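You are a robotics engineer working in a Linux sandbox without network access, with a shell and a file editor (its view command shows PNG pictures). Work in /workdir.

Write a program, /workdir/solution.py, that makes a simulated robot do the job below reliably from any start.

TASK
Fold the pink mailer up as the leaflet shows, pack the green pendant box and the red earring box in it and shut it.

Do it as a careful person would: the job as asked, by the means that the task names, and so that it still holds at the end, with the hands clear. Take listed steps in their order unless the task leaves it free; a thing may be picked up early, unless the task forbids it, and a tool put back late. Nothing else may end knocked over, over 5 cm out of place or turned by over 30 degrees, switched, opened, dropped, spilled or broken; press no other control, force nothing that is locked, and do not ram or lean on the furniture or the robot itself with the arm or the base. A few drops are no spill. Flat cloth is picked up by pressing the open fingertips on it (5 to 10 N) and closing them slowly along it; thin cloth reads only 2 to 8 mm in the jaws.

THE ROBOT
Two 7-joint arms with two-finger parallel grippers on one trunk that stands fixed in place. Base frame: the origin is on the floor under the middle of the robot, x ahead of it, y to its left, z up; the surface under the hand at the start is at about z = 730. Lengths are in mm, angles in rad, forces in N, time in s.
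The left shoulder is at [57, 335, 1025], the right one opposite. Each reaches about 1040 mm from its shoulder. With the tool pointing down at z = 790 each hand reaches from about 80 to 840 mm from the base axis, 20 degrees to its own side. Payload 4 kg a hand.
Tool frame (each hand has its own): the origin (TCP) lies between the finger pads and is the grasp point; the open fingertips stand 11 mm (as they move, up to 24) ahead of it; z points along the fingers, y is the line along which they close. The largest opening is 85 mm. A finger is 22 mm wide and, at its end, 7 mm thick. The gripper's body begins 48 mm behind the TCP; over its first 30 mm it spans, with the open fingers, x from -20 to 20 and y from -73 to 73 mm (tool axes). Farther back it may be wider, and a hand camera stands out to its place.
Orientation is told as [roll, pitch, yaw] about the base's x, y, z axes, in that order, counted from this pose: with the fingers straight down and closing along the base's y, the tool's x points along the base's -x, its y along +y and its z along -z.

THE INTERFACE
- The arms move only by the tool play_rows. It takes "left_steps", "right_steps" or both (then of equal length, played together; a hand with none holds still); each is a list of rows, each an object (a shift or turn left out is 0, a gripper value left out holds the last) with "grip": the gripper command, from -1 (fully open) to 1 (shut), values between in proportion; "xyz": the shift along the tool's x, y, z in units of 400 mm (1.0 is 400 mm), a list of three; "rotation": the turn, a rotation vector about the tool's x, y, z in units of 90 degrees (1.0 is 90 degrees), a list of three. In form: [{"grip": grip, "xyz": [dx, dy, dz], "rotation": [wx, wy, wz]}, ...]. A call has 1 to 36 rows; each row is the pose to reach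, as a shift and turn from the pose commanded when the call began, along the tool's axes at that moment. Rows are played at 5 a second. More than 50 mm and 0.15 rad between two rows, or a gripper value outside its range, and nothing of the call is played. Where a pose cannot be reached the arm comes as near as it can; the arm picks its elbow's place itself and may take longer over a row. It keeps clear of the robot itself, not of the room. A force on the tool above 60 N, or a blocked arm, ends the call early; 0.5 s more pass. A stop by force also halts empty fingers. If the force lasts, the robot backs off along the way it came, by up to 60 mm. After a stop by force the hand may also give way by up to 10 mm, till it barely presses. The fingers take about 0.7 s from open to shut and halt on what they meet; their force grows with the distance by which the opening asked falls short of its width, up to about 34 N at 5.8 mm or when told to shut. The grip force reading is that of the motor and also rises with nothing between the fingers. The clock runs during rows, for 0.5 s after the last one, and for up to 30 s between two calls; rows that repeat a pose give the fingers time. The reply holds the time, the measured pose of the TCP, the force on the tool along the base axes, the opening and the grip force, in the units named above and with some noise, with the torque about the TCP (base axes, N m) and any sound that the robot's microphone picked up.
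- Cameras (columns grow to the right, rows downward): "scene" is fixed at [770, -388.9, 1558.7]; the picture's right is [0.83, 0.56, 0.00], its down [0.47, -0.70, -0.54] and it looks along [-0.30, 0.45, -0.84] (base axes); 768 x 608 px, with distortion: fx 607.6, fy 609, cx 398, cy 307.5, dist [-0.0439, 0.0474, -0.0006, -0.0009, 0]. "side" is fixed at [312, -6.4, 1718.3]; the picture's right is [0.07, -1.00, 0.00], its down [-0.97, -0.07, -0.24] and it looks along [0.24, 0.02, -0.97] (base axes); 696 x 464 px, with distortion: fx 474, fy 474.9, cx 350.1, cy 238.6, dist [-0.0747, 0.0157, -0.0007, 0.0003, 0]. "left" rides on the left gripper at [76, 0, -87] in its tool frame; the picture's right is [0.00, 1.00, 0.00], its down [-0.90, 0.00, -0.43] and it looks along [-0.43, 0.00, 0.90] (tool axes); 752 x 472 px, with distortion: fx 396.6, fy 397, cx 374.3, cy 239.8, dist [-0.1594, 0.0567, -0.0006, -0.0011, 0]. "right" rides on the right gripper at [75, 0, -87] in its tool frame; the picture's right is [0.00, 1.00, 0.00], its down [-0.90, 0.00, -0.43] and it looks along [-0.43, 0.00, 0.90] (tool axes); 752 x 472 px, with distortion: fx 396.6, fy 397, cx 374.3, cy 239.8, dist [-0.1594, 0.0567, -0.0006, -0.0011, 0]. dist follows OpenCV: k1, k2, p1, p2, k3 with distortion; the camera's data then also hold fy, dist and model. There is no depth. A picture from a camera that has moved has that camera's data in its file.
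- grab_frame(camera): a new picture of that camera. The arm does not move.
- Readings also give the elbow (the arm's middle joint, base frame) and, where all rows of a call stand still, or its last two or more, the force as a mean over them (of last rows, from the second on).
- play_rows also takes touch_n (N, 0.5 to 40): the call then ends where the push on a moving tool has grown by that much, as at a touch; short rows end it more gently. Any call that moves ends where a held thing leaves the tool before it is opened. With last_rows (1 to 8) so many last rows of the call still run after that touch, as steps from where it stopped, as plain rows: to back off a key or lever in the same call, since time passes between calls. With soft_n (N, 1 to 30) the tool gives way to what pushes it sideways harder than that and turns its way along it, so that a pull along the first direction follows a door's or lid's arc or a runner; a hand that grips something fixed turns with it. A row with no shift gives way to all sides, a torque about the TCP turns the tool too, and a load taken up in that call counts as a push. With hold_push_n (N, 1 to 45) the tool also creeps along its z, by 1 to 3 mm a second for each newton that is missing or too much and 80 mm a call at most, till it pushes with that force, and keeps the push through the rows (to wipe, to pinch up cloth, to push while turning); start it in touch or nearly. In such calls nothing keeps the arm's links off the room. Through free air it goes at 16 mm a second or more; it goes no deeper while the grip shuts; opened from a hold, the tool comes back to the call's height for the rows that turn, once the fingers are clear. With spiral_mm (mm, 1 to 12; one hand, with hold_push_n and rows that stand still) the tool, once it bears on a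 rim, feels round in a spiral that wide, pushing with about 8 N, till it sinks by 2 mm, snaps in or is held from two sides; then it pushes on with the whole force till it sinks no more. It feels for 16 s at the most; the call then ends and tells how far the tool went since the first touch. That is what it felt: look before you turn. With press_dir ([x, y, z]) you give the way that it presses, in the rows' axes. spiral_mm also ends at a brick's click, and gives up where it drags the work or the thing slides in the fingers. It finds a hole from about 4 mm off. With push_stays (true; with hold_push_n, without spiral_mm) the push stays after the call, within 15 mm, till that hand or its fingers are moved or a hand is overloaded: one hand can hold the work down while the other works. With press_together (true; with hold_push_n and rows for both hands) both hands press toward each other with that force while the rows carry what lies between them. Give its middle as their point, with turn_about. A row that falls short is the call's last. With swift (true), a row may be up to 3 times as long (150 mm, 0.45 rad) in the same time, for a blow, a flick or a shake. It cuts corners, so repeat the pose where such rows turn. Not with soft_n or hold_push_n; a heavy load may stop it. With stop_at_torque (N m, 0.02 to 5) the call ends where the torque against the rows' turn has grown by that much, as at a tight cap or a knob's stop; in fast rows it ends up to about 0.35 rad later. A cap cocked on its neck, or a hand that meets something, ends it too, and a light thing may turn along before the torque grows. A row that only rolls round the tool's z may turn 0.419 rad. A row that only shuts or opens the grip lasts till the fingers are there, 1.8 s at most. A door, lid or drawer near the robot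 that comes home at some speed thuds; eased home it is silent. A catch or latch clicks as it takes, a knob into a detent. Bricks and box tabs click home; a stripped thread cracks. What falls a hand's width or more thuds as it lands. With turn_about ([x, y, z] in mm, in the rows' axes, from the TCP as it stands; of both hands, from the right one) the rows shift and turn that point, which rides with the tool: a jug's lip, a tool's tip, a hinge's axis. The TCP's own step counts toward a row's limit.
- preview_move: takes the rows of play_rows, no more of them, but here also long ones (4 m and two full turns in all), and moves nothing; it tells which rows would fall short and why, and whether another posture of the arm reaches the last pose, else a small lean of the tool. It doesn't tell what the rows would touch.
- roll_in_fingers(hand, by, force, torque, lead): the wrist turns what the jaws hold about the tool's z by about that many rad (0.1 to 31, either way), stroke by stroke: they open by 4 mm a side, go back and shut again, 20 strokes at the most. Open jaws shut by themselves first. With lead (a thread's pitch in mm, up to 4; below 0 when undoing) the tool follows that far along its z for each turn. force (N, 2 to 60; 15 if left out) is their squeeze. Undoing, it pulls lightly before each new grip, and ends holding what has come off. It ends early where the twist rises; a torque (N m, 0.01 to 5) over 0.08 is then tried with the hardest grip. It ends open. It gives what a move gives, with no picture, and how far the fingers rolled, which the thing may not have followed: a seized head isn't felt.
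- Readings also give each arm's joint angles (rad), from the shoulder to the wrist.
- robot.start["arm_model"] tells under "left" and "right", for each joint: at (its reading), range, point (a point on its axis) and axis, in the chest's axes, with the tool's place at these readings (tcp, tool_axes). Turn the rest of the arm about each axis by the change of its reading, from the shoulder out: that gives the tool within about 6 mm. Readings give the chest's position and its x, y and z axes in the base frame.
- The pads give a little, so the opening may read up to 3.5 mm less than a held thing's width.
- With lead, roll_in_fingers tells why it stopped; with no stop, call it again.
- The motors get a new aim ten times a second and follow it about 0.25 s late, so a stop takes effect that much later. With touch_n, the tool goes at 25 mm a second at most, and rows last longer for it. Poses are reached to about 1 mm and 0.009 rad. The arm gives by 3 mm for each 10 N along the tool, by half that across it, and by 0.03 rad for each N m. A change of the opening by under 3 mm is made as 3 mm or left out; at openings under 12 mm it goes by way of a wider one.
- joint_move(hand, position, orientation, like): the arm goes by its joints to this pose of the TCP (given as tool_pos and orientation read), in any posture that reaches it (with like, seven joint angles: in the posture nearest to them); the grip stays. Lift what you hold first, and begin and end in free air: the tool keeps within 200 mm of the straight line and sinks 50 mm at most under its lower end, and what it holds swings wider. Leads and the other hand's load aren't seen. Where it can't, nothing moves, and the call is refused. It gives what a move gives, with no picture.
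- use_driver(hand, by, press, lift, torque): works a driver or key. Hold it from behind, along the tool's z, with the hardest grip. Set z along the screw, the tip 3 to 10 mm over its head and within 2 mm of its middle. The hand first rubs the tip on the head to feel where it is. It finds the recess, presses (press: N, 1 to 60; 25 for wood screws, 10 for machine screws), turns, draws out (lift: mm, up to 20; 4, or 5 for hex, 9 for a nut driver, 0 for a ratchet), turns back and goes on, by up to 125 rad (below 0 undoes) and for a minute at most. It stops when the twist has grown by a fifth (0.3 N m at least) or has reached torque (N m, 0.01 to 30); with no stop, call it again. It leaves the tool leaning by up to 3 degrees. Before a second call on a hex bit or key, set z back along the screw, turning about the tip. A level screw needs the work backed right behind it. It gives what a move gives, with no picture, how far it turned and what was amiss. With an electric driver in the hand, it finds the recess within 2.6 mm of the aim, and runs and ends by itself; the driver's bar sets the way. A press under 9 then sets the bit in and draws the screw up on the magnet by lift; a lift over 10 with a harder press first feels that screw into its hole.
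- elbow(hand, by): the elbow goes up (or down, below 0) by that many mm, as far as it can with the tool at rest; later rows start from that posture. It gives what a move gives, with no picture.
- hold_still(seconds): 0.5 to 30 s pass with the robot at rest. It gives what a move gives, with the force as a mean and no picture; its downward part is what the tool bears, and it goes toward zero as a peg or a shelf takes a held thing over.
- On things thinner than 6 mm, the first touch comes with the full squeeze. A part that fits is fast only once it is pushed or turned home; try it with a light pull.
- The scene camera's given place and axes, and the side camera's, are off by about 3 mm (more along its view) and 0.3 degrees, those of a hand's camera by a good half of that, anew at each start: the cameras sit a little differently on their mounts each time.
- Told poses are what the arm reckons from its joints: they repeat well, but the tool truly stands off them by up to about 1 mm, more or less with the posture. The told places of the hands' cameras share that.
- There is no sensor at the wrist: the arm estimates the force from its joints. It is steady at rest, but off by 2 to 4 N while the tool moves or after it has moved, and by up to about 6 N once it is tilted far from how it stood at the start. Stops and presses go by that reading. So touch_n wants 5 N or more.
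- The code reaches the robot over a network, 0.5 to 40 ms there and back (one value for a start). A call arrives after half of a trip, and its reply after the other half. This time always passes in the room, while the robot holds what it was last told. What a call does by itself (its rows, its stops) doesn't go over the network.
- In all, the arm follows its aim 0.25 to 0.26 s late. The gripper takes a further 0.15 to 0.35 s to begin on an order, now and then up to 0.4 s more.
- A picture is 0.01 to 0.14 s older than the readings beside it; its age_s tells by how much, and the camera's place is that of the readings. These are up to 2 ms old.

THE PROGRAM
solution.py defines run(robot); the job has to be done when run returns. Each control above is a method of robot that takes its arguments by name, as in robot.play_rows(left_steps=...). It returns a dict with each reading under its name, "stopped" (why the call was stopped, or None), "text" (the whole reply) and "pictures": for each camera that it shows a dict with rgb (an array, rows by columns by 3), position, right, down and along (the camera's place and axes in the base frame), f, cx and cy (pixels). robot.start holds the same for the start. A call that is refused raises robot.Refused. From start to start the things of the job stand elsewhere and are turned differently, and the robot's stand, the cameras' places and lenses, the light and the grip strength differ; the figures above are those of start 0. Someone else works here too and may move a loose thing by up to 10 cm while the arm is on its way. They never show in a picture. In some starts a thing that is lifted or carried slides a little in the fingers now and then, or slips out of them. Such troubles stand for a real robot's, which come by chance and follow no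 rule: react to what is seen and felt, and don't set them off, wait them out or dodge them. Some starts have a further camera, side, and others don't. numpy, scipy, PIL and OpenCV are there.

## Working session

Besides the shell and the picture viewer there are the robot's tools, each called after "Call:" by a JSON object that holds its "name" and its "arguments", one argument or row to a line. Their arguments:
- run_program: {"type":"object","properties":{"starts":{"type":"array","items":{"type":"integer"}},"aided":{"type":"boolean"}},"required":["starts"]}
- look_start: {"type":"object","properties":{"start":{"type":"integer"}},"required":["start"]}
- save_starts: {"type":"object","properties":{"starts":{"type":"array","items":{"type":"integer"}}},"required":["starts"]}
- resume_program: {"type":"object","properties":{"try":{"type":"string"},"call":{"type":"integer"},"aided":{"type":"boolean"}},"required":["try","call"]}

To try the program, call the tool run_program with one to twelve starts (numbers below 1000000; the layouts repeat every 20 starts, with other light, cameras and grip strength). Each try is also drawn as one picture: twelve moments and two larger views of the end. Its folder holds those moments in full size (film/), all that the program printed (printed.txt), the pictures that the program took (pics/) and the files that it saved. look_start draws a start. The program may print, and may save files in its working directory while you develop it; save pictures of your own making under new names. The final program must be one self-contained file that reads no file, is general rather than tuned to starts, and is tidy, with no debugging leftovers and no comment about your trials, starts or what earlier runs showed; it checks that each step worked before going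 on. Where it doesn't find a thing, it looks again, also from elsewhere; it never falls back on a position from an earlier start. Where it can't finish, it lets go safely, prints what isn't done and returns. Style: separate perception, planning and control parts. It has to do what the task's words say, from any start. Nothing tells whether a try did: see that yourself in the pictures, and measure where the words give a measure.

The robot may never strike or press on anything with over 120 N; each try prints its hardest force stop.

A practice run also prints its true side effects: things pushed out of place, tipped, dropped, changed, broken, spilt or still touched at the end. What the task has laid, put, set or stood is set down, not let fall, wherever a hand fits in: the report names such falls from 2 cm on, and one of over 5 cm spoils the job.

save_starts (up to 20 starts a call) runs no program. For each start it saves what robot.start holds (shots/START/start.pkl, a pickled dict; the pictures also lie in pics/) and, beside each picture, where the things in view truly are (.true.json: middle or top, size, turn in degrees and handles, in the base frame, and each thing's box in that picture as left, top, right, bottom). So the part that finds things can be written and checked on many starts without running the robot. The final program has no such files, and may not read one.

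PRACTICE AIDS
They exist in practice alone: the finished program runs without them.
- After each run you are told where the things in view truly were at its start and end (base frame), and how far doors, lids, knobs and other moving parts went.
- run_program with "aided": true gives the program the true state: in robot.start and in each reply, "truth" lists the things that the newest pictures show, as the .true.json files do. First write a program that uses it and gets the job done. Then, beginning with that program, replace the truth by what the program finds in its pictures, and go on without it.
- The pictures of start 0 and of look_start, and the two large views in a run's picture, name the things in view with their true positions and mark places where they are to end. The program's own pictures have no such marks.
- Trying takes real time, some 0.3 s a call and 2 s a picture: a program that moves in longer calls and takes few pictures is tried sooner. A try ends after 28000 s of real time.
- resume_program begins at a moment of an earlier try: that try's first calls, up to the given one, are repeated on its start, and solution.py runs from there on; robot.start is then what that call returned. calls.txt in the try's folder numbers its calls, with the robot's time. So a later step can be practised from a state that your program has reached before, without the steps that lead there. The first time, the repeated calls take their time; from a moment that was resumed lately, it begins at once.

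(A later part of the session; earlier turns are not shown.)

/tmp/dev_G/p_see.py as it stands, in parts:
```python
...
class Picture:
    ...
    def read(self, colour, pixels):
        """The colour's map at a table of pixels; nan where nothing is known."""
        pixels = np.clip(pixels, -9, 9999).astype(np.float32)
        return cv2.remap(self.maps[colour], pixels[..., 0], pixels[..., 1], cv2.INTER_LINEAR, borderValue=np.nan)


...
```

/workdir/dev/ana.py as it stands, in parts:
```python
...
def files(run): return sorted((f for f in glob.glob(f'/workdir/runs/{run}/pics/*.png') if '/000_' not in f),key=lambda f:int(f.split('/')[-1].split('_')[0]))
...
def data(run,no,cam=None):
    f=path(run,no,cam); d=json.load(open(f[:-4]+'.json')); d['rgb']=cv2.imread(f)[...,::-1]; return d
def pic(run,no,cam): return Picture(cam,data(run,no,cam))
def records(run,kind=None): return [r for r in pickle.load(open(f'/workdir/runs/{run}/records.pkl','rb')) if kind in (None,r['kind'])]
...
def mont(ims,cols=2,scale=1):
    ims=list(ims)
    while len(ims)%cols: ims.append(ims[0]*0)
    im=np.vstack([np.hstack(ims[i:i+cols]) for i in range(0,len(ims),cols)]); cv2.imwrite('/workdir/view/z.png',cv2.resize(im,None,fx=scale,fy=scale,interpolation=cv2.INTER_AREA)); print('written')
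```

```bash
cd /workdir/dev; cat p_see.py | head -330
```

```text
# ---------------------------------------------------------------- perception: the shapes of the things

CARD = 2.6


class Shape:
    """A thing of flat panels, each given as name: (parent, point on its hinge, hinge axis, outline) in the
    plane in which they all lie when unfolded. The first panel lies level at the given height."""

    def __init__(self, panels, colour, thickness=0.0, height=0.0, spacing=6.0):
        self.panels, self.colour, self.thickness, self.height = panels, colour, thickness, height
        outlines = [np.array(panel[3], float) for panel in panels.values()]
        self.corner = np.floor(np.vstack(outlines).min(axis=0)) - 4
        columns, rows = (np.vstack(outlines).max(axis=0) + 5 - self.corner).astype(int) * 2
        self.chart = np.full((rows, columns), -1, np.int16)
        for index, outline in enumerate(outlines):
            cv2.fillPoly(self.chart, [np.round((outline - self.corner) * 2).astype(np.int32)], index)
        rim = []
        for index, outline in enumerate(outlines):
            sense = np.sign(cv2.contourArea(outline.astype(np.float32), oriented=True))
            for start, end in zip(outline, np.roll(outline, -1, axis=0)):
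                count, (x, y) = int(np.linalg.norm(end - start) / spacing + 0.4), sense * unit(end - start)
                rim += [(*start + (end - start) * (step + 0.5) / count, 0, y, -x, 0, index) for step in range(count)]
        rim = np.array(rim)
        self.rim, self.outward, self.owner = rim[:, :3], rim[:, 3:6], rim[:, 6].astype(int)
        self.cut = self.panel_at(self.rim + 1.2 * self.outward) < 0

    def panel_at(self, points):
        """The number of the panel under each point of the unfolded plane, or -1."""
        cell = np.clip(np.round((points[..., :2] - self.corner) * 2), 0, np.array(self.chart.shape[::-1]) - 1).astype(int)
        return self.chart[cell[..., 1], cell[..., 0]]

    def frames(self, state):
        """The rotations and shifts that take each panel's middle plane to where it is."""
        frames = {}
        for name, (parent, point, axis, _) in self.panels.items():
            if parent is None:
                frames[name] = spin(state["yaw"]), vec(state["x"], state["y"], self.height + self.thickness / 2)
            else:
                (axes, shift), fold, point = frames[parent], turn((*axis, 0), state[name]), vec(*point, 0)
                frames[name] = axes @ fold, axes @ (point - fold @ point) + shift
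        return tuple(np.array(part) for part in zip(*frames.values()))

    def skin(self, state, spacing):
        """Points spread evenly over all panels."""
        rows, columns = np.mgrid[spacing:self.chart.shape[0]:2 * spacing, spacing:self.chart.shape[1]:2 * spacing]
        owner = self.chart[rows, columns]
        flat = np.dstack([columns / 2 + self.corner[0], rows / 2 + self.corner[1], 0 * rows])[owner >= 0]
        return carried(self.frames(state), owner[owner >= 0], flat)

    def crossings(self, frames, eye, points):
        """For each panel and point, at what share of the way from the eye to the point the line of sight
        meets that panel; inf where it passes it by."""
        axes, shifts = frames
        start = np.einsum("pi,pij->pj", eye - shifts, axes)[:, None]
        way = (points - eye) @ axes
        share = -start[..., 2] / np.where(np.abs(way[..., 2]) < 1e-6, 1e-6, way[..., 2])
        met = self.panel_at(start + share[..., None] * way) == np.arange(len(axes))[:, None]
        return np.where(met & (share > 0), share, np.inf)

    def outline(self, frames, eye):
        """The rim points at which the thing's colour ends, as seen from the eye: their panels, where they
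        lie on the unfolded face that is turned to the eye, and which way the colour ends in the room."""
        axes = frames[0][self.owner]
        sight = unit(carried(frames, self.owner, self.rim) - eye)
        facing = -np.sum(sight * axes[:, :, 2], axis=1)
        flat = self.rim + np.sign(facing)[:, None] * vec(0, 0, self.thickness / 2)
        points, outward = carried(frames, self.owner, flat), np.einsum("nij,nj->ni", axes, self.outward)
        across = unit(np.cross(np.cross(axes[:, :, 2], outward), sight))
        across *= np.sign(np.sum(across * outward, axis=1))[:, None]
        others = np.arange(len(frames[0]))[:, None] != self.owner
        inside, outside = (np.where(others, self.crossings(frames, eye, points + step * across), np.inf).min(axis=0)
                           for step in (-3, 3.5))
        cut_shows = self.cut & (np.sum(outward * sight, axis=1) < -0.55) & (outside > 1.01)
        usable = (inside > 0.995) & (np.abs(facing) > 0.17) & (np.isinf(outside) | cut_shows)
        return self.owner[usable], flat[usable], across[usable]


def carried(frames, owner, flat):
    return np.einsum("nij,nj->ni", frames[0][owner], flat) + frames[1][owner]


def mailer_shape():
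    def whole(half):
        return half + [(-x, y) for x, y in reversed(half) if x]

    panels = {
        "floor": (None, None, None, whole([(83, -54), (83, 54)])),
        "front wall": ("floor", (0, -54), (-1, 0), whole([(0, -108), (7, -111), (10, -118), (80, -118), (80, -54)])),
        "back wall": ("floor", (0, 54), (1, 0), whole([(80, 54), (80, 119)])),
        "lid": ("back wall", (0, 119), (1, 0), whole([(71.5, 119), (71.5, 223.6)])),
        "flap": ("lid", (0, 223.6), (1, 0), whole([(66.5, 223.6), (66.5, 261), (64, 271), (57, 278), (47, 280.5)]))}
    right_half = {
        "front ear": ("front wall", [(80, -57), (80, -116), (105, -115), (128, -101), (128, -61), (124, -57)]),
        "back ear": ("back wall", [(80, 57), (124, 57), (128, 61), (128, 102), (105, 116), (80, 117)]),
        "outer wall": ("floor", [(83, -55), (148.2, -55), (148.2, 55), (83, 55)]),
        "strip": ("outer wall", [(148.2, -51), (155, -51), (155, 51), (148.2, 51)]),
        "inner wall": ("strip", [(155, -51), (218.5, -48), (218.5, 48), (155, 51)]),
        "wing": ("lid", [(71.5, 121.5), (84, 123), (95, 128), (105, 136), (115, 147), (126.5, 165), (126.5, 196), (71.5, 217)])}
    for side, sign in SIGN.items():
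        for name, (parent, outline) in right_half.items():
            outline = [(sign * x, y) for x, y in outline]
            panels[f"{side} {name}"] = (parent if parent in panels else f"{side} {parent}", outline[0], (0, -sign), outline)
    return Shape(panels, "pink", CARD)


class Box(Shape):
    """A shut box: its top, with four sides folded down from it. Its colour ends a little short of its edges."""

    def __init__(self, name, colour, size):
        self.name, self.width, self.length, height = name, *size[:2], size[2] - 1
        corners = [vec(self.width - 2, self.length - 2) * corner / 2 for corner in ((-1, -1), (1, -1), (1, 1), (-1, 1))]
        panels = {"top": (None, None, None, corners)}
        for index, (start, end) in enumerate(zip(corners, corners[1:] + corners[:1])):
            down = unit(start + end) * height
            panels[f"side {index}"] = ("top", start, unit(end - start), [start, end, end + down, start + down])
        super().__init__(panels, colour, height=height, spacing=4.0)
        self.cut[:] = False

    def state(self, place):
        return state_at(place, {name: 90.0 for name in self.panels})

    def probes(self):
        """Points of the foot and the top, which show its colour, and around it, which do not, with their weights."""
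        rim, outward, up = self.rim[self.owner == 0], self.outward[self.owner == 0], vec(0, 0, self.height)
        points = np.vstack([rim * 0.9, rim * 0.9 + up, rim * 0.45 + up, rim + 16 * outward + up])
        return points, np.repeat([0.25, 0.4, 0.35, -1.0], len(rim)) / len(rim)


MAILER = mailer_shape()
GREEN_BOX = Box("green pendant box", "green", (50.0, 72.0, 20.0))
RED_BOX = Box("red earring box", "red", (46.0, 46.0, 22.0))


# ---------------------------------------------------------------- perception: pictures and fits

CAMERA_TO_TCP = 115.0
USUAL_OFFSETS = (1.5, 1.5, 3.0, 0.15, 0.15, 0.2, 0.3, 0.3, 0.2)


def ramp(values, low, high):
    return np.clip((values - low) / (high - low), 0, 1)


class Picture:
    """A camera's picture as maps of how well each pixel shows each colour, and the way from room to pixel."""

    def __init__(self, camera, data):
        self.camera, self.eye = camera, from_base(data["position"])
        self.axes = TO_BENCH @ np.column_stack([data["right"], data["down"], data["along"]])
        self.focal, self.centre = vec(data["f"], data.get("fy", data["f"])), vec(data["cx"], data["cy"])
        self.distortion = data.get("dist", [0.0] * 5)
        red, green, blue = np.moveaxis(cv2.GaussianBlur(data["rgb"].astype(np.float32), (0, 0), 0.7), -1, 0)
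        total = red + green + blue + 30
        magenta, warm = (red + blue - 2 * green) / total, (red - blue) / total
        brightness = total / np.percentile(total[::4, ::4], 80)
        black = (brightness < 0.3) & (np.abs(magenta) < 0.07) & (np.abs(warm) < 0.12)
        fingers = ndimage.maximum_filter(ndimage.minimum_filter(black, 7), 13)
        full_pink = np.interp(total, (580, 710), (0.11, 0.035))
        self.maps = {name: np.where(fingers, np.nan, values).astype(np.float32) for name, values in (
            ("pink", ramp(magenta, 0.0, full_pink) * ramp(warm, -0.02, 0.04)),
            ("red", ramp(magenta, 0.16, 0.23) * ramp(warm, 0.1, 0.18)),
            ("green", ramp(-magenta, 0.05, 0.17) * ramp(warm, -0.14, -0.1)))}
        self.maps["glare"] = (total > 705).astype(np.float32)
        coloured = (np.abs(magenta + 0.02) > 0.075) | (np.abs(warm - 0.04) > 0.16)
        self.maps["not table"] = (coloured | (brightness < np.interp(warm, (0.08, 0.14), (0.33, 0.7)))).astype(np.float32)

    def pixels(self, points, offsets):
        """Where points show, given how each camera is off its told place: its shift and small turn on its
        mount, and the small tilt in the room of the hand that carries it."""
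        shift, twist, tilt = offsets[self.camera].reshape(3, 3)
        tilted = points + np.cross(np.radians(tilt), points - self.eye - CAMERA_TO_TCP * self.axes[:, 2])
        local = (tilted - self.eye) @ self.axes
        local = local + shift + np.cross(np.radians(twist), local)
        depth = np.maximum(local[..., 2], 1e-3)
        x, y = local[..., 0] / depth, local[..., 1] / depth
        k1, k2, p1, p2, k3 = self.distortion
        square = np.minimum(x * x + y * y, 2.0)
        bend = 1 + square * (k1 + square * (k2 + square * k3))
        return np.stack([x * bend + 2 * p1 * x * y + p2 * (square + 2 * x * x),
                         y * bend + 2 * p2 * x * y + p1 * (square + 2 * y * y)], axis=-1) * self.focal + self.centre

    def read(self, colour, pixels):
        """The colour's map at a table of pixels; nan where nothing is known."""
        pixels = np.clip(pixels, -9, 9999).astype(np.float32)
        return cv2.remap(self.maps[colour], pixels[..., 0], pixels[..., 1], cv2.INTER_LINEAR, borderValue=np.nan)


class Edges:
    """Where a shape's colour ends in a picture, within so many pixels of where its state says it should.
    Points that a finger hides or that glare may have bleached are left out."""

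    def __init__(self, shape, frames, picture, offsets, within):
        self.picture = picture
        owner, flat, across = shape.outline(frames, picture.eye)
        points = carried(frames, owner, flat)
        pixels = picture.pixels(points, offsets)
        normals = unit(picture.pixels(points + across, offsets) - pixels)
        steps = np.arange(-within - 3, within + 4)
        lines = pixels[:, None] + steps[:, None] * normals[:, None]
        values, glare = (picture.read(name, lines) if len(lines) else lines[..., 0] for name in (shape.colour, "glare"))
        drops = np.nan_to_num(values[:, :-4] + values[:, 1:-3] - values[:, 3:-1] - values[:, 4:]) / 2
        best = 1 + np.argmax((drops * np.exp(-(steps[2:-2] / (within + 1)) ** 2))[:, 1:-1], axis=1)
        before, peak, after = (np.take_along_axis(drops, best[:, None] + step, axis=1)[:, 0] for step in (-1, 0, 1))
        shift = steps[2:-2][best] + np.clip((after - before) / np.maximum(4 * peak - 2 * (before + after), 1e-3), -1, 1)
        bleached = (shape is MAILER) & (glare[:, within] > 0.5) & (peak < 0.3)
        known = np.isfinite(values[:, within:within + 7]).all(axis=1) & ~bleached
        self.owner, self.flat, self.normals = owner[known], flat[known], normals[known]
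        self.found, self.strength = (pixels + shift[:, None] * normals)[known], ramp(peak, 0.12, 0.4)[known]

    def misses(self, frames, offsets):
        pixels = self.picture.pixels(carried(frames, self.owner, self.flat), offsets)
        return np.sum((pixels - self.found) * self.normals, axis=1)


class Fit:
    """Brings a shape's state into line with pictures."""

    def __init__(self, shape, state, pictures, offsets):
        self.shape, self.state, self.pictures, self.offsets = shape, state.copy(), pictures, offsets.copy()

    def edges(self, within):
        frames = self.shape.frames(self.state)
        return [Edges(self.shape, frames, picture, self.offsets, within) for picture in self.pictures]

    def strengths(self, within=2):
        """How clearly each point of the outline is seen within so many pixels of where it should be."""
        return np.concatenate([edges.strength for edges in self.edges(within)])

    def support(self, within=2):
        strengths = self.strengths(within)
        return strengths.sum() / (len(strengths) + 2)

    def search(self, points, weights, centre, reach, yaws, cell):
        """Takes the place near the centre at which the weighted points show the colour best; gives how well."""
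        count, margin = int(reach / cell), int(np.linalg.norm(points[:, :2], axis=1).max() / cell) + 2
        steps, size = np.arange(-count - margin, count + margin + 1) * cell, 2 * count + 1
        x, y = np.meshgrid(centre[0] + steps, centre[1] + steps)
        levels, layers = np.round(points[:, 2] / 21) * 21, {}
        for level in set(levels):
            grid = np.dstack([x, y, np.full_like(x, level)])
            seen = np.array([picture.read(self.shape.colour, picture.pixels(grid, self.offsets)) for picture in self.pictures])
            mean = (np.nansum(seen, axis=0) + 0.03) / (np.isfinite(seen).sum(axis=0) + 0.1)
            layers[level] = ndimage.grey_closing(mean.astype(np.float32), int(16 / cell))
        best = -np.inf
        for yaw in yaws:
            cells = np.round((points @ spin(yaw).T)[:, :2] / cell).astype(int) + margin
            score = sum(np.float32(weight) * layers[level][row:row + size, column:column + size]
                        for (column, row), level, weight in zip(cells, levels, weights))
            if score.max() > best:
                row, column = np.unravel_index(score.argmax(), score.shape)
                best = score.max()
                self.state.update(x=x[0, column + margin], y=y[row + margin, 0], yaw=float(yaw))
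        return best

    def scan(self, hinge, angles):
        """Takes the fold of a hinge at which most of the outline is seen; in doubt, the nearest one."""
        def score(angle):
            self.state[hinge] = angle
            return np.sum(self.strengths(3) - 0.45) - 0.02 * abs(angle - expected)

        expected = self.state[hinge]
        self.state[hinge] = float(max(angles, key=score))

    def refine(self, freedom=(), cameras=(), widths=(12, 7, 4, 3)):
        """Shifts the place, the hinges that are given some freedom and these cameras' offsets till the
        outline lies on the edges."""
        names = {"x": 15, "y": 15, "yaw": 8, **dict(freedom)}
        spread = np.concatenate([list(names.values()), *[USUAL_OFFSETS] * len(cameras)])
        first = np.concatenate([[self.state[name] for name in names], *[self.offsets[camera] for camera in cameras]])

        def misses(shares, found):
            values = first + shares * spread
            self.state.update(zip(names, values))
            self.offsets.update(zip(cameras, values[len(names):].reshape(-1, len(USUAL_OFFSETS))))
            frames = self.shape.frames(self.state)
            return np.concatenate([edges.misses(frames, self.offsets) for edges in found])

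        shares = np.zeros(len(spread))
        for within in widths:
            found = self.edges(within)
            strength = np.concatenate([edges.strength for edges in found])
            miss = misses(shares, found)
            slopes = np.column_stack([(misses(shares + step, found) - miss) / 0.01 for step in 0.01 * np.eye(len(shares))])
            change = np.zeros(len(shares))
            for scale in (within / 2, within / 3, within / 3):
                weights = strength / (1 + ((miss + slopes @ change) / scale) ** 2) ** 2 / 8
                change = -np.linalg.solve(slopes.T * weights @ slopes + np.eye(len(shares)), slopes.T @ (weights * miss) + shares)
            shares = shares + change
            misses(shares, found)
        return self
```

```bash
cd /workdir/dev; cat > /tmp/t.py <<'E'
exec(open('/workdir/dev/ana.py').read())
R='062_start216'
fs=files(R); print(len(fs)); print([ (i+1,f.split('/')[-1]) for i,f in enumerate(fs)][-36:-20])
E
python3 /tmp/t.py
```

```text
109
[(74, '307_right.png'), (75, '309_left.png'), (76, '310_right.png'), (77, '314_left.png'), (78, '315_right.png'), (79, '319_right.png'), (80, '323_right.png'), (81, '328_left.png'), (82, '329_right.png'), (83, '335_left.png'), (84, '336_right.png'), (85, '340_right.png'), (86, '347_left.png'), (87, '348_right.png'), (88, '349_scene.png'), (89, '350_side.png')]
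```

```bash
cd /workdir/dev; cat > /tmp/t.py <<'E'
exec(open('/workdir/dev/ana.py').read())
R='062_start216'
ims=[]
for no,cam in ((80,'right'),(83,'left'),(84,'right'),(85,'right'),(86,'left'),(87,'right')):
    im=np.ascontiguousarray(data(R,no)['rgb'][...,::-1]).copy(); cv2.putText(im,f'{no} {cam}',(5,20),0,.6,(0,0,255),2); ims.append(im)
mont(ims)
E
python3 /tmp/t.py
```

```text
written
```

View /workdir/view/z.png

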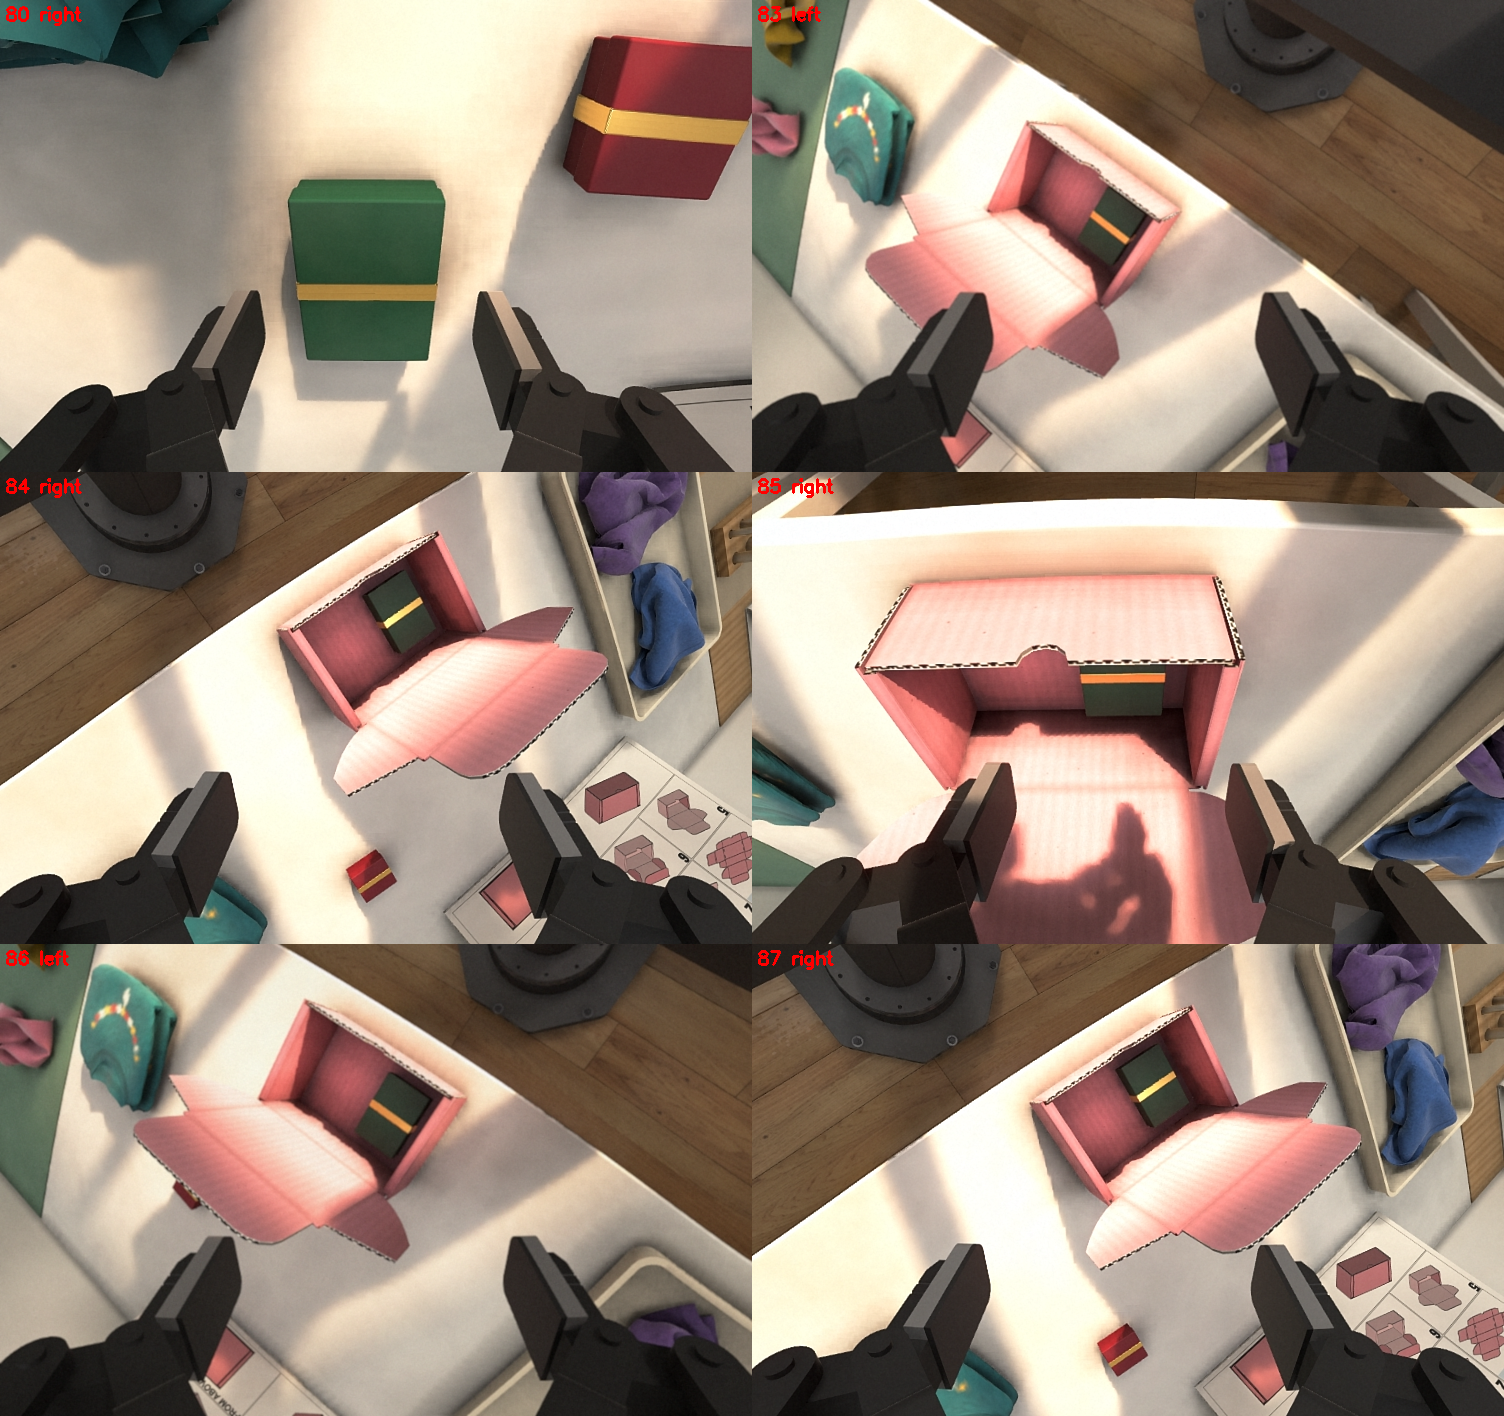

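```bash
cd /workdir/dev; cat > /tmp/t.py <<'E'
exec(open('/workdir/dev/ana.py').read())
R='062_start216'
def chroma(rgb):
    red, green, blue = np.moveaxis(cv2.GaussianBlur(rgb.astype(np.float32), (0, 0), 0.7), -1, 0)
    total = red + green + blue + 30
    return (red + blue - 2 * green) / total, (red - blue) / total, total, total / np.percentile(total[::4, ::4], 80)
for no,cam,pts in ((80,'right',[(370,240)]),(83,'left',[(372,208),(352,240)]),(84,'right',[(393,120),(415,158)]),(85,'right',[(372,230)]),(86,'left',[(400,150),(378,188)]),(87,'right',[(397,122),(418,160)])):
    d=data(R,no); m,w,t,b=chroma(d['rgb']); p=pic(R,no,cam)
    for x,y in pts: print(no,cam,d['rgb'][y-2:y+3,x-2:x+3].mean((0,1)).round(),'mag %.3f warm %.3f bright %.2f'%tuple(a[y-2:y+3,x-2:x+3].mean() for a in (m,w,b)),'green',p.maps['green'][y,x])
E
python3 /tmp/t.py; cat evc.py
```

```text
80 right [48. 77. 53.] mag -0.257 warm -0.027 bright 0.30 green 1.0
83 left [57. 59. 49.] mag -0.061 warm 0.042 bright 0.31 green 0.09371638
83 left [57. 61. 48.] mag -0.091 warm 0.043 bright 0.31 green 0.3751115
84 right [54. 61. 51.] mag -0.087 warm 0.015 bright 0.29 green 0.34702083
84 right [58. 59. 49.] mag -0.064 warm 0.045 bright 0.29 green nan
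85 right [53. 55. 43.] mag -0.071 warm 0.056 bright 0.25 green nan
86 left [50. 55. 45.] mag -0.083 warm 0.029 bright 0.31 green 0.31224903
86 left [53. 55. 43.] mag -0.081 warm 0.052 bright 0.31 green 0.25312743
87 right [54. 60. 50.] mag -0.080 warm 0.021 bright 0.28 green 0.26819828
87 right [58. 59. 49.] mag -0.062 warm 0.047 bright 0.28 green nan
"""re-calibrates with a variant of the source and re-evaluates the recorded looks: evc.py variant"""
import sys,os; sys.path.insert(0,'/workdir/dev')
from ana import *
from multiprocessing import Pool
src=''.join(open(f'/workdir/dev/{f}.py').read() for f in ('a_head','p_see','p_eyes','b_pose','c_plan'))
V={'A':[], 'B':[('[1.0, 1.0, 1.3, 0.1, 0.1, 0.1]','[1.5, 1.5, 3.0, 0.15, 0.15, 0.25]'),('widths=(6, 3, 3))','widths=(12, 9, 7, 4, 3))')],
   'C':[('[1.0, 1.0, 1.3, 0.1, 0.1, 0.1]','[2.5, 2.5, 5.0, 0.2, 0.2, 0.3]'),('widths=(6, 3, 3))','widths=(12, 9, 7, 4, 3))')]}
v=sys.argv[1]
for a,b in V.get(v,[]): assert a in src; src=src.replace(a,b)
if v in V: src=src.replace('.support() for picture in pictures) < SIGHTED','.support() for picture in pictures) < 0')
H={}; exec(src,H)
class Rb: start={'pictures':{}}
def one(run):
    cv2.setNumThreads(1); out=[]; e=H['Eyes'](Rb); R=records(run); r=R[0]
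    assert r['kind']=='calibrate'
    P=[pic(run,*p) for p in r['pics']]; g=e.calibrate(st(r['state']),P)
    if g is None: return [(run,0,'none')]
    out.append((run,0,'cal',place_of(g)-place_of(st(r['truth'])),[[Fit(MAILER,g,[p],e.offsets).support(w) for p in P] for w in (2,4,6)],dict(e.offsets)))
    for r in R:
        if r['kind']=='calibrate': continue
        if r['kind']=='box' and len(r['pics'])!=1: continue
        P=[pic(run,*p) for p in r['pics']]; T=st(r['truth'])
        if r['kind']=='box':
            b=GREEN_BOX if 'green' in r['box'] else RED_BOX; g=e.find_box(H['GREEN_BOX' if b is GREEN_BOX else 'RED_BOX'],P,r['centre'],r['reach'])
            out.append((run,r['n'],'box',None if g is None else (g-r['boxes'][b.name])[:2])); continue
        if r['kind']=='moved': out.append((run,r['n'],'moved',e.has_moved(st(r['state']),P),np.abs(place_of(st(r['state']))-place_of(T)).max())); continue
        g=e.follow_mailer(st(r['state']),P,r['hinges'],r['locked'])
        if g is None: out.append((run,r['n'],'none')); continue
        out.append((run,r['n'],'follow',place_of(g)-place_of(T),Fit(MAILER,g,P,e.offsets).support(),{h:g[h]-T[h] for h in r['hinges']}))
    return out
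if __name__=='__main__':
    runs=[o[0] for o in pickle.load(open('/tmp/cal_all.pkl','rb'))]
    runs=[r for r in runs if all('locked' in q for q in records(r,'follow'))]; print(len(runs),'runs')
    with Pool(2) as p: O=sum(p.map(one,runs,1),[])
    pickle.dump(O,open(f'/tmp/evc_{v}.pkl','wb'))
```

```bash
cd /workdir/dev; cat dev_log.py | head -90; ls /workdir/runs/*/records.pkl | wc -l; python3 - <<'E'
exec(open('/workdir/dev/ana.py').read())
r=[q for q in records('061_start89','box')][-1]; print({k:(v if k not in('offsets','truth','state') else '..') for k,v in r.items()})
E
```

```text
import pickle, sys, time
NAMES = {'front wall': 'front wall', 'back wall': 'back wall', 'lid': 'lid', 'tuck flap': 'flap'}
for _s in SIGN:
    for _a, _b in (('front ear',) * 2, ('back ear',) * 2, ('outer wall',) * 2, ('wall top', 'strip'), ('inner wall',) * 2, ('lid wing', 'wing')): NAMES[f'{_s} {_a}'] = f'{_s} {_b}'
ab = lambda n: {'front wall': 'front', 'back wall': 'back'}.get(n) or (''.join(w[0] for w in n.replace(' wall', '').split()).upper() if ' ' in n else n)
fmt = lambda v, d=0: ','.join(f'{x:.{d}f}' for x in v)
LOG = open('log.txt', 'w', buffering=1)
def log(*a): print(*a, file=LOG)
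def where():
    f, out = sys._getframe(2), []
    while f:
        if f.f_code.co_name not in ('do', 'perform', 'call', 'play', 'move', 'move_both', 'follow', 'run', 'g', '<listcomp>', '<dictcomp>', 'take', 'note') and f.f_globals is globals(): out.append((f.f_code.co_name, f.f_lineno))
        f = f.f_back
    return f'{out[-1][0]}:{out[-1][1]}' + ('/' + out[0][0] if len(out) > 1 else '') if out else '?'
class Spy:
    def __init__(s, robot):
        s.r, s.start, s.Refused, s.truth, s.fresh, s.n, s.prev, s.job, s.pics, s.lastplace = robot, robot.start, robot.Refused, {}, {}, 0, {}, None, 0, {}; s.note(robot.start)
    def note(s, r):
        t = r.get('truth')
        if t:
            if isinstance(t, dict): t = t.get('things', [])
            s.fresh = {x['name']: x for x in t}; s.truth.update(s.fresh)
        s.t = r.get('t', getattr(s, 't', 0))
        return r
    def angles(s): return {NAMES[n[12:]]: t['now'] for n, t in s.truth.items() if n.startswith('pink mailer ') and n[12:] in NAMES}
    def place(s, n='pink mailer'):
        if n not in s.truth: return vec(0, 0, 0)
        t = s.truth[n]; return vec(*from_base(t['centre'])[:2], (t['yaw'] + 270) % 360 - 180)
    def state(s): return state_at(s.place(), s.angles())
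    def __getattr__(s, n):
        f = getattr(s.r, n)
        def g(**k):
            r = s.note(f(**k)); s.n += 1
            if n == 'grab_frame': s.pics += 1; return r
            ex = [l[:110] for l in r.get('text', '').split('\n') if any(w in l for w in ('heard', 'short', 'reach'))]
            P = s.place(); R = spin(-P[2]); o = ''
            for h in SIGN:
                if n in ('hold_still', 'joint_move') or h + '_steps' in k or abs(r[h + '_ft_force'][2]) > 8:
                    a = TO_BENCH @ Rotation.from_euler('xyz', r[h + '_orientation']).as_matrix() @ np.diag([-1., 1, -1]); w = min(max(r[h + '_width'], 0), 85)
                    o += f" {h[0].upper()}[{fmt(R @ (from_base(r[h + '_tool_pos']) + a[:, 2] * tip_reach(w) - vec(*P[:2], 0)))}|{fmt(R @ TO_BENCH @ r[h + '_ft_force'])}|w{w:.0f}|j{fmt(np.degrees(r[h + '_joint angles']))}]"
            ch = {m: a for m, a in sorted(s.angles().items()) if abs(a - s.prev.get(m, 0)) > 1.5}; s.prev.update(ch)
            o += ' ' + ' '.join(f'{ab(m)}={a:.0f}' for m, a in ch.items())
            for m in ('pink mailer', GREEN_BOX.name, RED_BOX.name):
                if m in s.truth and np.abs(s.place(m) - s.lastplace.get(m, 999)).max() > 1.5:
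                    s.lastplace[m] = s.place(m); o += f" @{m[0]}{fmt(s.place(m))}" + (f" z{s.truth[m]['centre'][2] - 730:.0f}" if m[0] != 'p' else '') + (f" tilt{s.truth[m]['tilt']}" if s.truth[m]['tilt'] else '')
            log(f'#{s.n} t{s.t:.0f} {where()}{o}' + (f" STOP {r['stopped'][:75]}" if r.get('stopped') else '') + (f' {ex}' if ex else ''))
            return r
        return g
class DevEyes(Eyes):
    """logs perception against the truth; with HELP it hands out the truth where perception is off"""
    def __init__(s, spy): Eyes.__init__(s, spy); s.spy, s.records, s.aided = spy, [], bool(spy.truth); s.help = HELP and s.aided
    def first_pictures(s):
        P = Eyes.first_pictures(s)
        for p in P: p.no = (0, p.camera)
        return P
    def take(s, *cameras):
        out = []
        for c in cameras: p = Eyes.take(s, c)[0]; p.no = (s.spy.pics, c); out.append(p)
        return out
    def record(s, kind, pictures, **k):
        s.records.append(dict(kind=kind, n=s.spy.n, where=where(), pics=[p.no for p in pictures], truth=dict(s.spy.state()), fresh=list(s.spy.fresh), offsets=dict(s.offsets),
                              boxes={b.name: s.spy.place(b.name) for b in (GREEN_BOX, RED_BOX)}, **k))
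        pickle.dump(s.records, open('records.pkl', 'wb'))
    def calibrate(s, blank, pictures):
        s.record('calibrate', pictures, state=dict(blank)); got = Eyes.calibrate(s, blank, pictures)
        log('  CAL', None if got is None else fmt(place_of(got) - s.spy.place(), 1), [fmt(o, 2) for o in s.offsets.values()])
        return got
    def follow_mailer(s, state, pictures, hinges, locked):
        t0 = time.process_time(); s.record('follow', pictures, state=dict(state), hinges=dict(hinges), locked=dict(locked)); got = Eyes.follow_mailer(s, state, pictures, hinges, locked); T = s.spy.state()
        if got is None: log('  LOOK none'); return T if s.help else None
        e = place_of(got) - place_of(T); bad = [m for m in list(MAILER.panels)[1:] if abs(got[m] - T[m]) > 7]
        log(f'  LOOK err {fmt(e, 1)} sup {Fit(MAILER, got, pictures, s.offsets).support():.2f}', ' '.join(f'{ab(m)}={got[m]:.0f}/{T[m]:.0f}' for m in dict.fromkeys([*hinges, *bad])), f'{time.process_time() - t0:.1f}s')
        if s.help:
            if np.abs(e).max() > 3.5: got.update(zip(PLACE, place_of(T))); print('SUB place', s.spy.n, fmt(e, 1))
            for m in hinges:
                if abs(got[m] - T[m]) > 5 and 'inner' not in m and abs(got[m] - T[m]) > 9: print('SUB', s.spy.n, ab(m), round(got[m]), round(T[m])); got[m] = T[m]
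            for m in bad:
                if m not in hinges: got[m] = T[m]
        return got
    def has_moved(s, state, pictures):
        s.record('moved', pictures, state=dict(state)); got = Eyes.has_moved(s, state, pictures); e = place_of(state) - s.spy.place(); st = Fit(MAILER, state, pictures, s.offsets).strengths(within=9)
        log(f'  CONFIRM {got} err {fmt(e, 1)} n{len(st)} m{st.mean() if len(st) else 0:.2f}'); real = np.abs(e).max() > 6
        if s.help and real != got: print('SUB moved', s.spy.n, got, fmt(e)); return real
        return got
    def find_box(s, box, pictures, centre, reach):
        s.record('box', pictures, box=box.name, centre=centre, reach=reach); got = Eyes.find_box(s, box, pictures, centre, reach); T = s.spy.place(box.name); per = 90 if box is RED_BOX else 180
        e = None if got is None else vec(*(got - T)[:2], (got[2] - T[2] + per / 2) % per - per / 2)
        log('  BOX', box.name[:3], None if e is None else fmt(e, 1))
69
{'kind': 'box', 'n': 342, 'where': 'look:1176/find_box', 'pics': [(89, 'left'), (90, 'right')], 'truth': '..', 'fresh': ['pink mailer', 'green pendant box', 'pink mailer inside', 'red earring box', 'pink mailer right wall top', 'pink mailer right outer wall', 'pink mailer left wall top', 'pink mailer right front ear', 'pink mailer right inner wall', 'pink mailer right lid wing', 'pink mailer right back ear', 'pink mailer left front ear', 'pink mailer left outer wall', 'pink mailer left inner wall', 'pink mailer left lid wing', 'pink mailer left back ear'], 'offsets': '..', 'boxes': {'green pendant box': array([ -77.,  432., -180.]), 'red earring box': array([-148.,  437.,    0.])}, 'box': 'red earring box', 'centre': array([-150.61624614,  440.47339474,    0.63570712]), 'reach': 130}
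```

```bash
cd /workdir/dev; cat d_ctl.py; sed -n 296,326p e_steps.py
```

```text
# ---------------------------------------------------------------- control

ROWS_PER_CALL = 36
ARM_GIVE = 0.5
LIGHT_TOUCH = 28.0
USUAL_POSTURE = vec(-55, 45, -105, 110, 28, 62, 90)
HALF_TURN = np.diag([-1.0, 1.0, -1.0])


class Hands:
    """Moves the two hands along poses in the bench frame and keeps their readings."""

    def __init__(self, robot):
        self.robot = robot
        self.reading = robot.start
        self.aim = {hand: self.measured(hand) for hand in SIGN}
        self.unloaded = {}
        self.clicks = 0

    def measured(self, hand):
        turned = Rotation.from_euler("xyz", self.reading[hand + "_orientation"]).as_matrix()
        axes, opening = TO_BENCH @ turned @ HALF_TURN, self.opening(hand)
        tip = from_base(self.reading[hand + "_tool_pos"]) + axes[:, 2] * tip_reach(opening)
        bend, roll = self.posture(hand)[5:]
        return Pose(tip, SIGN[hand] * (roll + 180 * (bend < 0) - MIDDLE_TWIST), opening=opening).turned_to(axes)

    def posture(self, hand):
        return np.degrees(self.reading[hand + "_joint angles"])

    def opening(self, hand):
        return float(np.clip(self.reading[hand + "_width"], 0, FULL_OPENING))

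    def force(self, hand):
        return TO_BENCH @ np.asarray(self.reading[hand + "_ft_force"], float)

    def reached(self, hand):
        """The hand's aim, moved to where the hand is."""
        aim, real = self.aim[hand], self.measured(hand)
        tip = real.tcp + real.axes[:, 2] * tip_reach(aim.opening)
        return real.but(tip=tip, opening=aim.opening, squeeze=aim.squeeze)

    def resync(self, hand):
        self.aim[hand] = self.reached(hand)

    def settle(self):
        """With both hands in free air, makes up for any offset that they have from their aims."""
        goals = dict(self.aim)
        for hand, goal in goals.items():
            real = self.reached(hand)
            if np.linalg.norm(real.tip - goal.tip) > 2 or np.abs(real.axes - goal.axes).max() > sin(1):
                self.resync(hand)
        if any(self.aim[hand] is not goal for hand, goal in goals.items()):
            self.move_both({hand: [goal] for hand, goal in goals.items()})

    def unwind(self, hand):
        """If the arm's shoulder or wrist has turned over or is about to, so that its joints may come to their
        ends, takes the hand high up and the arm back into its usual posture."""
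        posture = self.posture(hand)
        if posture[1] > 15 and np.abs(posture - USUAL_POSTURE)[:6].max() < 70:
            return
        start, high = self.aim[hand], self.aim[hand].at_height(400)
        self.move(hand, high)
        orientation = Rotation.from_matrix(TO_BENCH.T @ high.axes @ HALF_TURN).as_euler("xyz")
        with suppress(self.robot.Refused):
            self.note(self.robot.joint_move(hand=hand, position=to_base(high.tcp).tolist(), orientation=orientation.tolist(),
                                            like=np.radians(USUAL_POSTURE).tolist()))
        self.move(hand, start)

    def note(self, reply):
        self.reading = reply
        self.clicks += sum(line.count("click") for line in reply["text"].splitlines() if line.startswith("heard"))

    def rows(self, hand, poses):
        tcp, axes = self.aim[hand].tcp, self.aim[hand].axes
        return [{"xyz": (axes.T @ (pose.tcp - tcp) / 400).tolist(),
                 "rotation": (Rotation.from_matrix(axes.T @ pose.axes).as_rotvec() / (np.pi / 2)).tolist(),
                 "grip": 1.0 if pose.squeeze else float(np.clip(1 - 2 * pose.opening / FULL_OPENING, -1, 1))}
                for pose in poses]

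    def call(self, batch, options):
        """One call of the robot; tells why it was stopped, or None."""
        steps = {hand + "_steps": self.rows(hand, poses) for hand, poses in batch.items()}
        try:
            self.note(self.robot.play_rows(**steps, **options))
        except self.robot.Refused as refusal:
            raise Mishap(f"a move was refused ({refusal})") from refusal
        self.aim.update({hand: poses[-1] for hand, poses in batch.items()})
        if self.reading["stopped"]:
            for hand in SIGN:
                self.resync(hand)
        elif "hold_push_n" in options or "hand out of reach" in self.reading["text"]:
            for hand in batch:
                self.resync(hand)
        return self.reading["stopped"]

    def play(self, poses, carrying=False, firm=False, **options):
        """Plays equally long lists of poses, one for each moving hand. Card that shifts in the fingers ends
        nothing, unless a thing is being carried, and a touch that was asked for just ends the move. Only
        a firm move may end with more than a light touch."""
        size = min(ROWS_PER_CALL, len(next(iter(poses.values()))))
        bearing = {hand: [self.aim[hand]] for hand in self.unloaded if hand not in poses}
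        stopped = self.call({hand: some[:size] for hand, some in poses.items()}, options)
        if stopped and "as much as was asked" in stopped:
            return
        if stopped and (carrying or "left the tool" not in stopped):
            raise Mishap(stopped.split(";")[0])
        if stopped:
            size = int(re.search(r"row (\d+)", stopped + " row 1")[1]) - 1
            if bearing:
                self.move_both(bearing, pace=10, firm=True)
        elif "hold_push_n" not in options and any(np.linalg.norm(self.aim[hand].tip - some[size - 1].tip) > 25 for hand, some in poses.items()):
            raise Mishap("a pose is out of reach")
        if not firm and any(np.linalg.norm(self.force(hand)) > LIGHT_TOUCH for hand in poses):
            raise Mishap("a hand met something")
        rest = {hand: some[size:] for hand, some in poses.items() if some[size:]}
        if rest:
            self.move_both(rest, carrying=carrying, firm=firm, **options)

    def move_both(self, ways, pace=45.0, turning=8.0, **options):
        """Takes each hand through its list of poses, in step, by at most pace mm and turning degrees a row."""
        last = {hand: self.aim[hand] for hand in ways}
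        poses = {hand: [] for hand in ways}
        for index in range(max(len(way) for way in ways.values())):
            goal = {hand: way[min(index, len(way) - 1)] for hand, way in ways.items()}
            count = max(rows_between(last[hand], goal[hand], pace, turning) for hand in ways)
            for hand in ways:
                poses[hand] += [last[hand].toward(goal[hand], (row + 1) / count) for row in range(count)]
            last = goal
        self.play(poses, **options)

    def move(self, hand, *way, **options):
        self.move_both({hand: way}, **options)

    def touches(self, hand, *way):
        """Goes slowly along the way; tells whether the hand was stopped by a touch."""
        self.move(hand, *way, touch_n=9)
        return bool(self.reading["stopped"])

    def press(self, hand, force):
        """From just over a surface, bears on it with that force and with next to none along it."""
        self.unloaded[hand] = self.aim[hand]
        wanted = self.force(hand) + vec(0, 0, force)
        shift = vec(*unit((SHOULDER[hand] - self.aim[hand].tip)[:2]) * 0.11 * force, -2 - 0.38 * force)
        for _ in range(4):
            self.move(hand, *[self.aim[hand].shifted(*shift)] * 2, pace=8, firm=True)
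            shift = (self.force(hand) - wanted) * ARM_GIVE
            if np.linalg.norm(shift) < 2:
                break

    def drag(self, hand, x, y):
        """Takes a pressing hand along the table."""
        self.unloaded[hand] = self.unloaded[hand].shifted(x, y)
        self.move(hand, self.aim[hand].shifted(x, y), pace=8, firm=True)

    def ease(self, hand):
        """Ends a press."""
        self.move(hand, *[self.unloaded.pop(hand)] * 2, pace=14)

    def push_along(self, hand, poses, direction, force):
        """Follows poses while pushing that way with a steady force, then backs off."""
        self.play({hand: poses}, hold_push_n=force, press_dir=(self.aim[hand].axes.T @ direction).tolist())
        self.move(hand, self.aim[hand].shifted(*-direction * (ARM_GIVE * force + 12)), pace=10)
        self.resync(hand)

    def back_out(self, hand):
        """Lets go of what the hand presses or holds, setting a box down first, and draws it back."""
        self.unloaded.pop(hand, None)
        self.move(hand, self.reached(hand), pace=15, firm=True)
        if self.aim[hand].squeeze and self.opening(hand) > 30:
            self.move(hand, self.aim[hand].at_height(3), touch_n=5, firm=True)
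        pose = self.aim[hand]
        free = pose.but(opening=min(self.opening(hand) + 14, FULL_OPENING), squeeze=False) if pose.squeeze else pose
        self.move(hand, free, free, free.backed(np.clip(260 - free.tip[2], 0, 70)), pace=15)

    def wait(self, seconds):
        self.note(self.robot.hold_still(seconds=seconds))


def rows_between(start, end, pace, turning):
    shift, tilt = np.linalg.norm(end.tip - start.tip), np.linalg.norm(end.lean - start.lean)
    twist, spread = abs(end.twist - start.twist), abs(end.opening - start.opening)
    if shift + tilt + spread < 1e-6:
        return max(1, int(np.ceil(twist / 22)))
    angle = np.hypot(twist + tilt * np.radians(np.linalg.norm(start.lean + end.lean)) / 4 * (twist > 0), tilt)
    swing = (shift + 24 * np.radians(tilt) + spread / 5) / 48
    return max(1, int(np.ceil(max(shift / pace, swing, angle / turning) - 1e-6)))

            self.follow(hand, way[:2], pace=25)
            self.follow(hand, way[2:] * 4, pace=5)
            self.follow(hand, way[1::-1], pace=20)
        self.follow(hand, [beside], pace=30)
        self.hands.ease(OTHER[hand])

    def crease_side(self, hand, failed):
        """Raises a side and breaks the crease between its outer wall and the strip along its top."""
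        first, second, arc, leave = side_lifting_ways()
        flat = self.mailer[f"{hand} outer wall"] < 25
        self.approach({hand: second[0].at_height(OVER_WALLS) if flat else leave[-1], OTHER[hand]: floor_hold_way()[0]})
        self.hold_down(OTHER[hand], floor_hold_way(), 42)
        if flat:
            self.lift_edge(hand, first, second, vec(-1, 0, 0))
            self.follow(hand, arc, pace=7)
            self.hands.wait(3)
            self.follow(hand, leave, pace=16)
        ready = strip_clamp(38, 26, 50, out=12)
        self.follow(hand, [ready.backed(85), ready], pace=20)
        self.follow(hand, [strip_clamp(50, 18, 24, 6), strip_clamp(65, 10, 20, 4), strip_clamp(80, 10, 16)], pace=7)
        self.follow(hand, [strip_clamp(80, 10)] * 2)
        if self.hands.opening(hand) < 1:
            raise Mishap("the fingers missed the side")
        self.follow(hand, [strip_clamp(outer, lean, push=push) for outer, lean, push in
                           ((65, 6, 0), (50, 0, 2), (35, -8, 5), (22, -18, 9), (16, -27, 11))], pace=6, firm=True)
        self.mailer[f"{hand} strip"] = 52
        self.hands.wait(5 + 2 * failed)
        self.follow(hand, [strip_clamp(30, -25, push=2), strip_clamp(42, -20), strip_clamp(50, -16)], pace=7)
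        self.follow(hand, [strip_clamp(50, -16, 60, 8), strip_clamp(50, -8, 60, 70), over_side()], pace=15)
        self.hands.ease(OTHER[hand])
```

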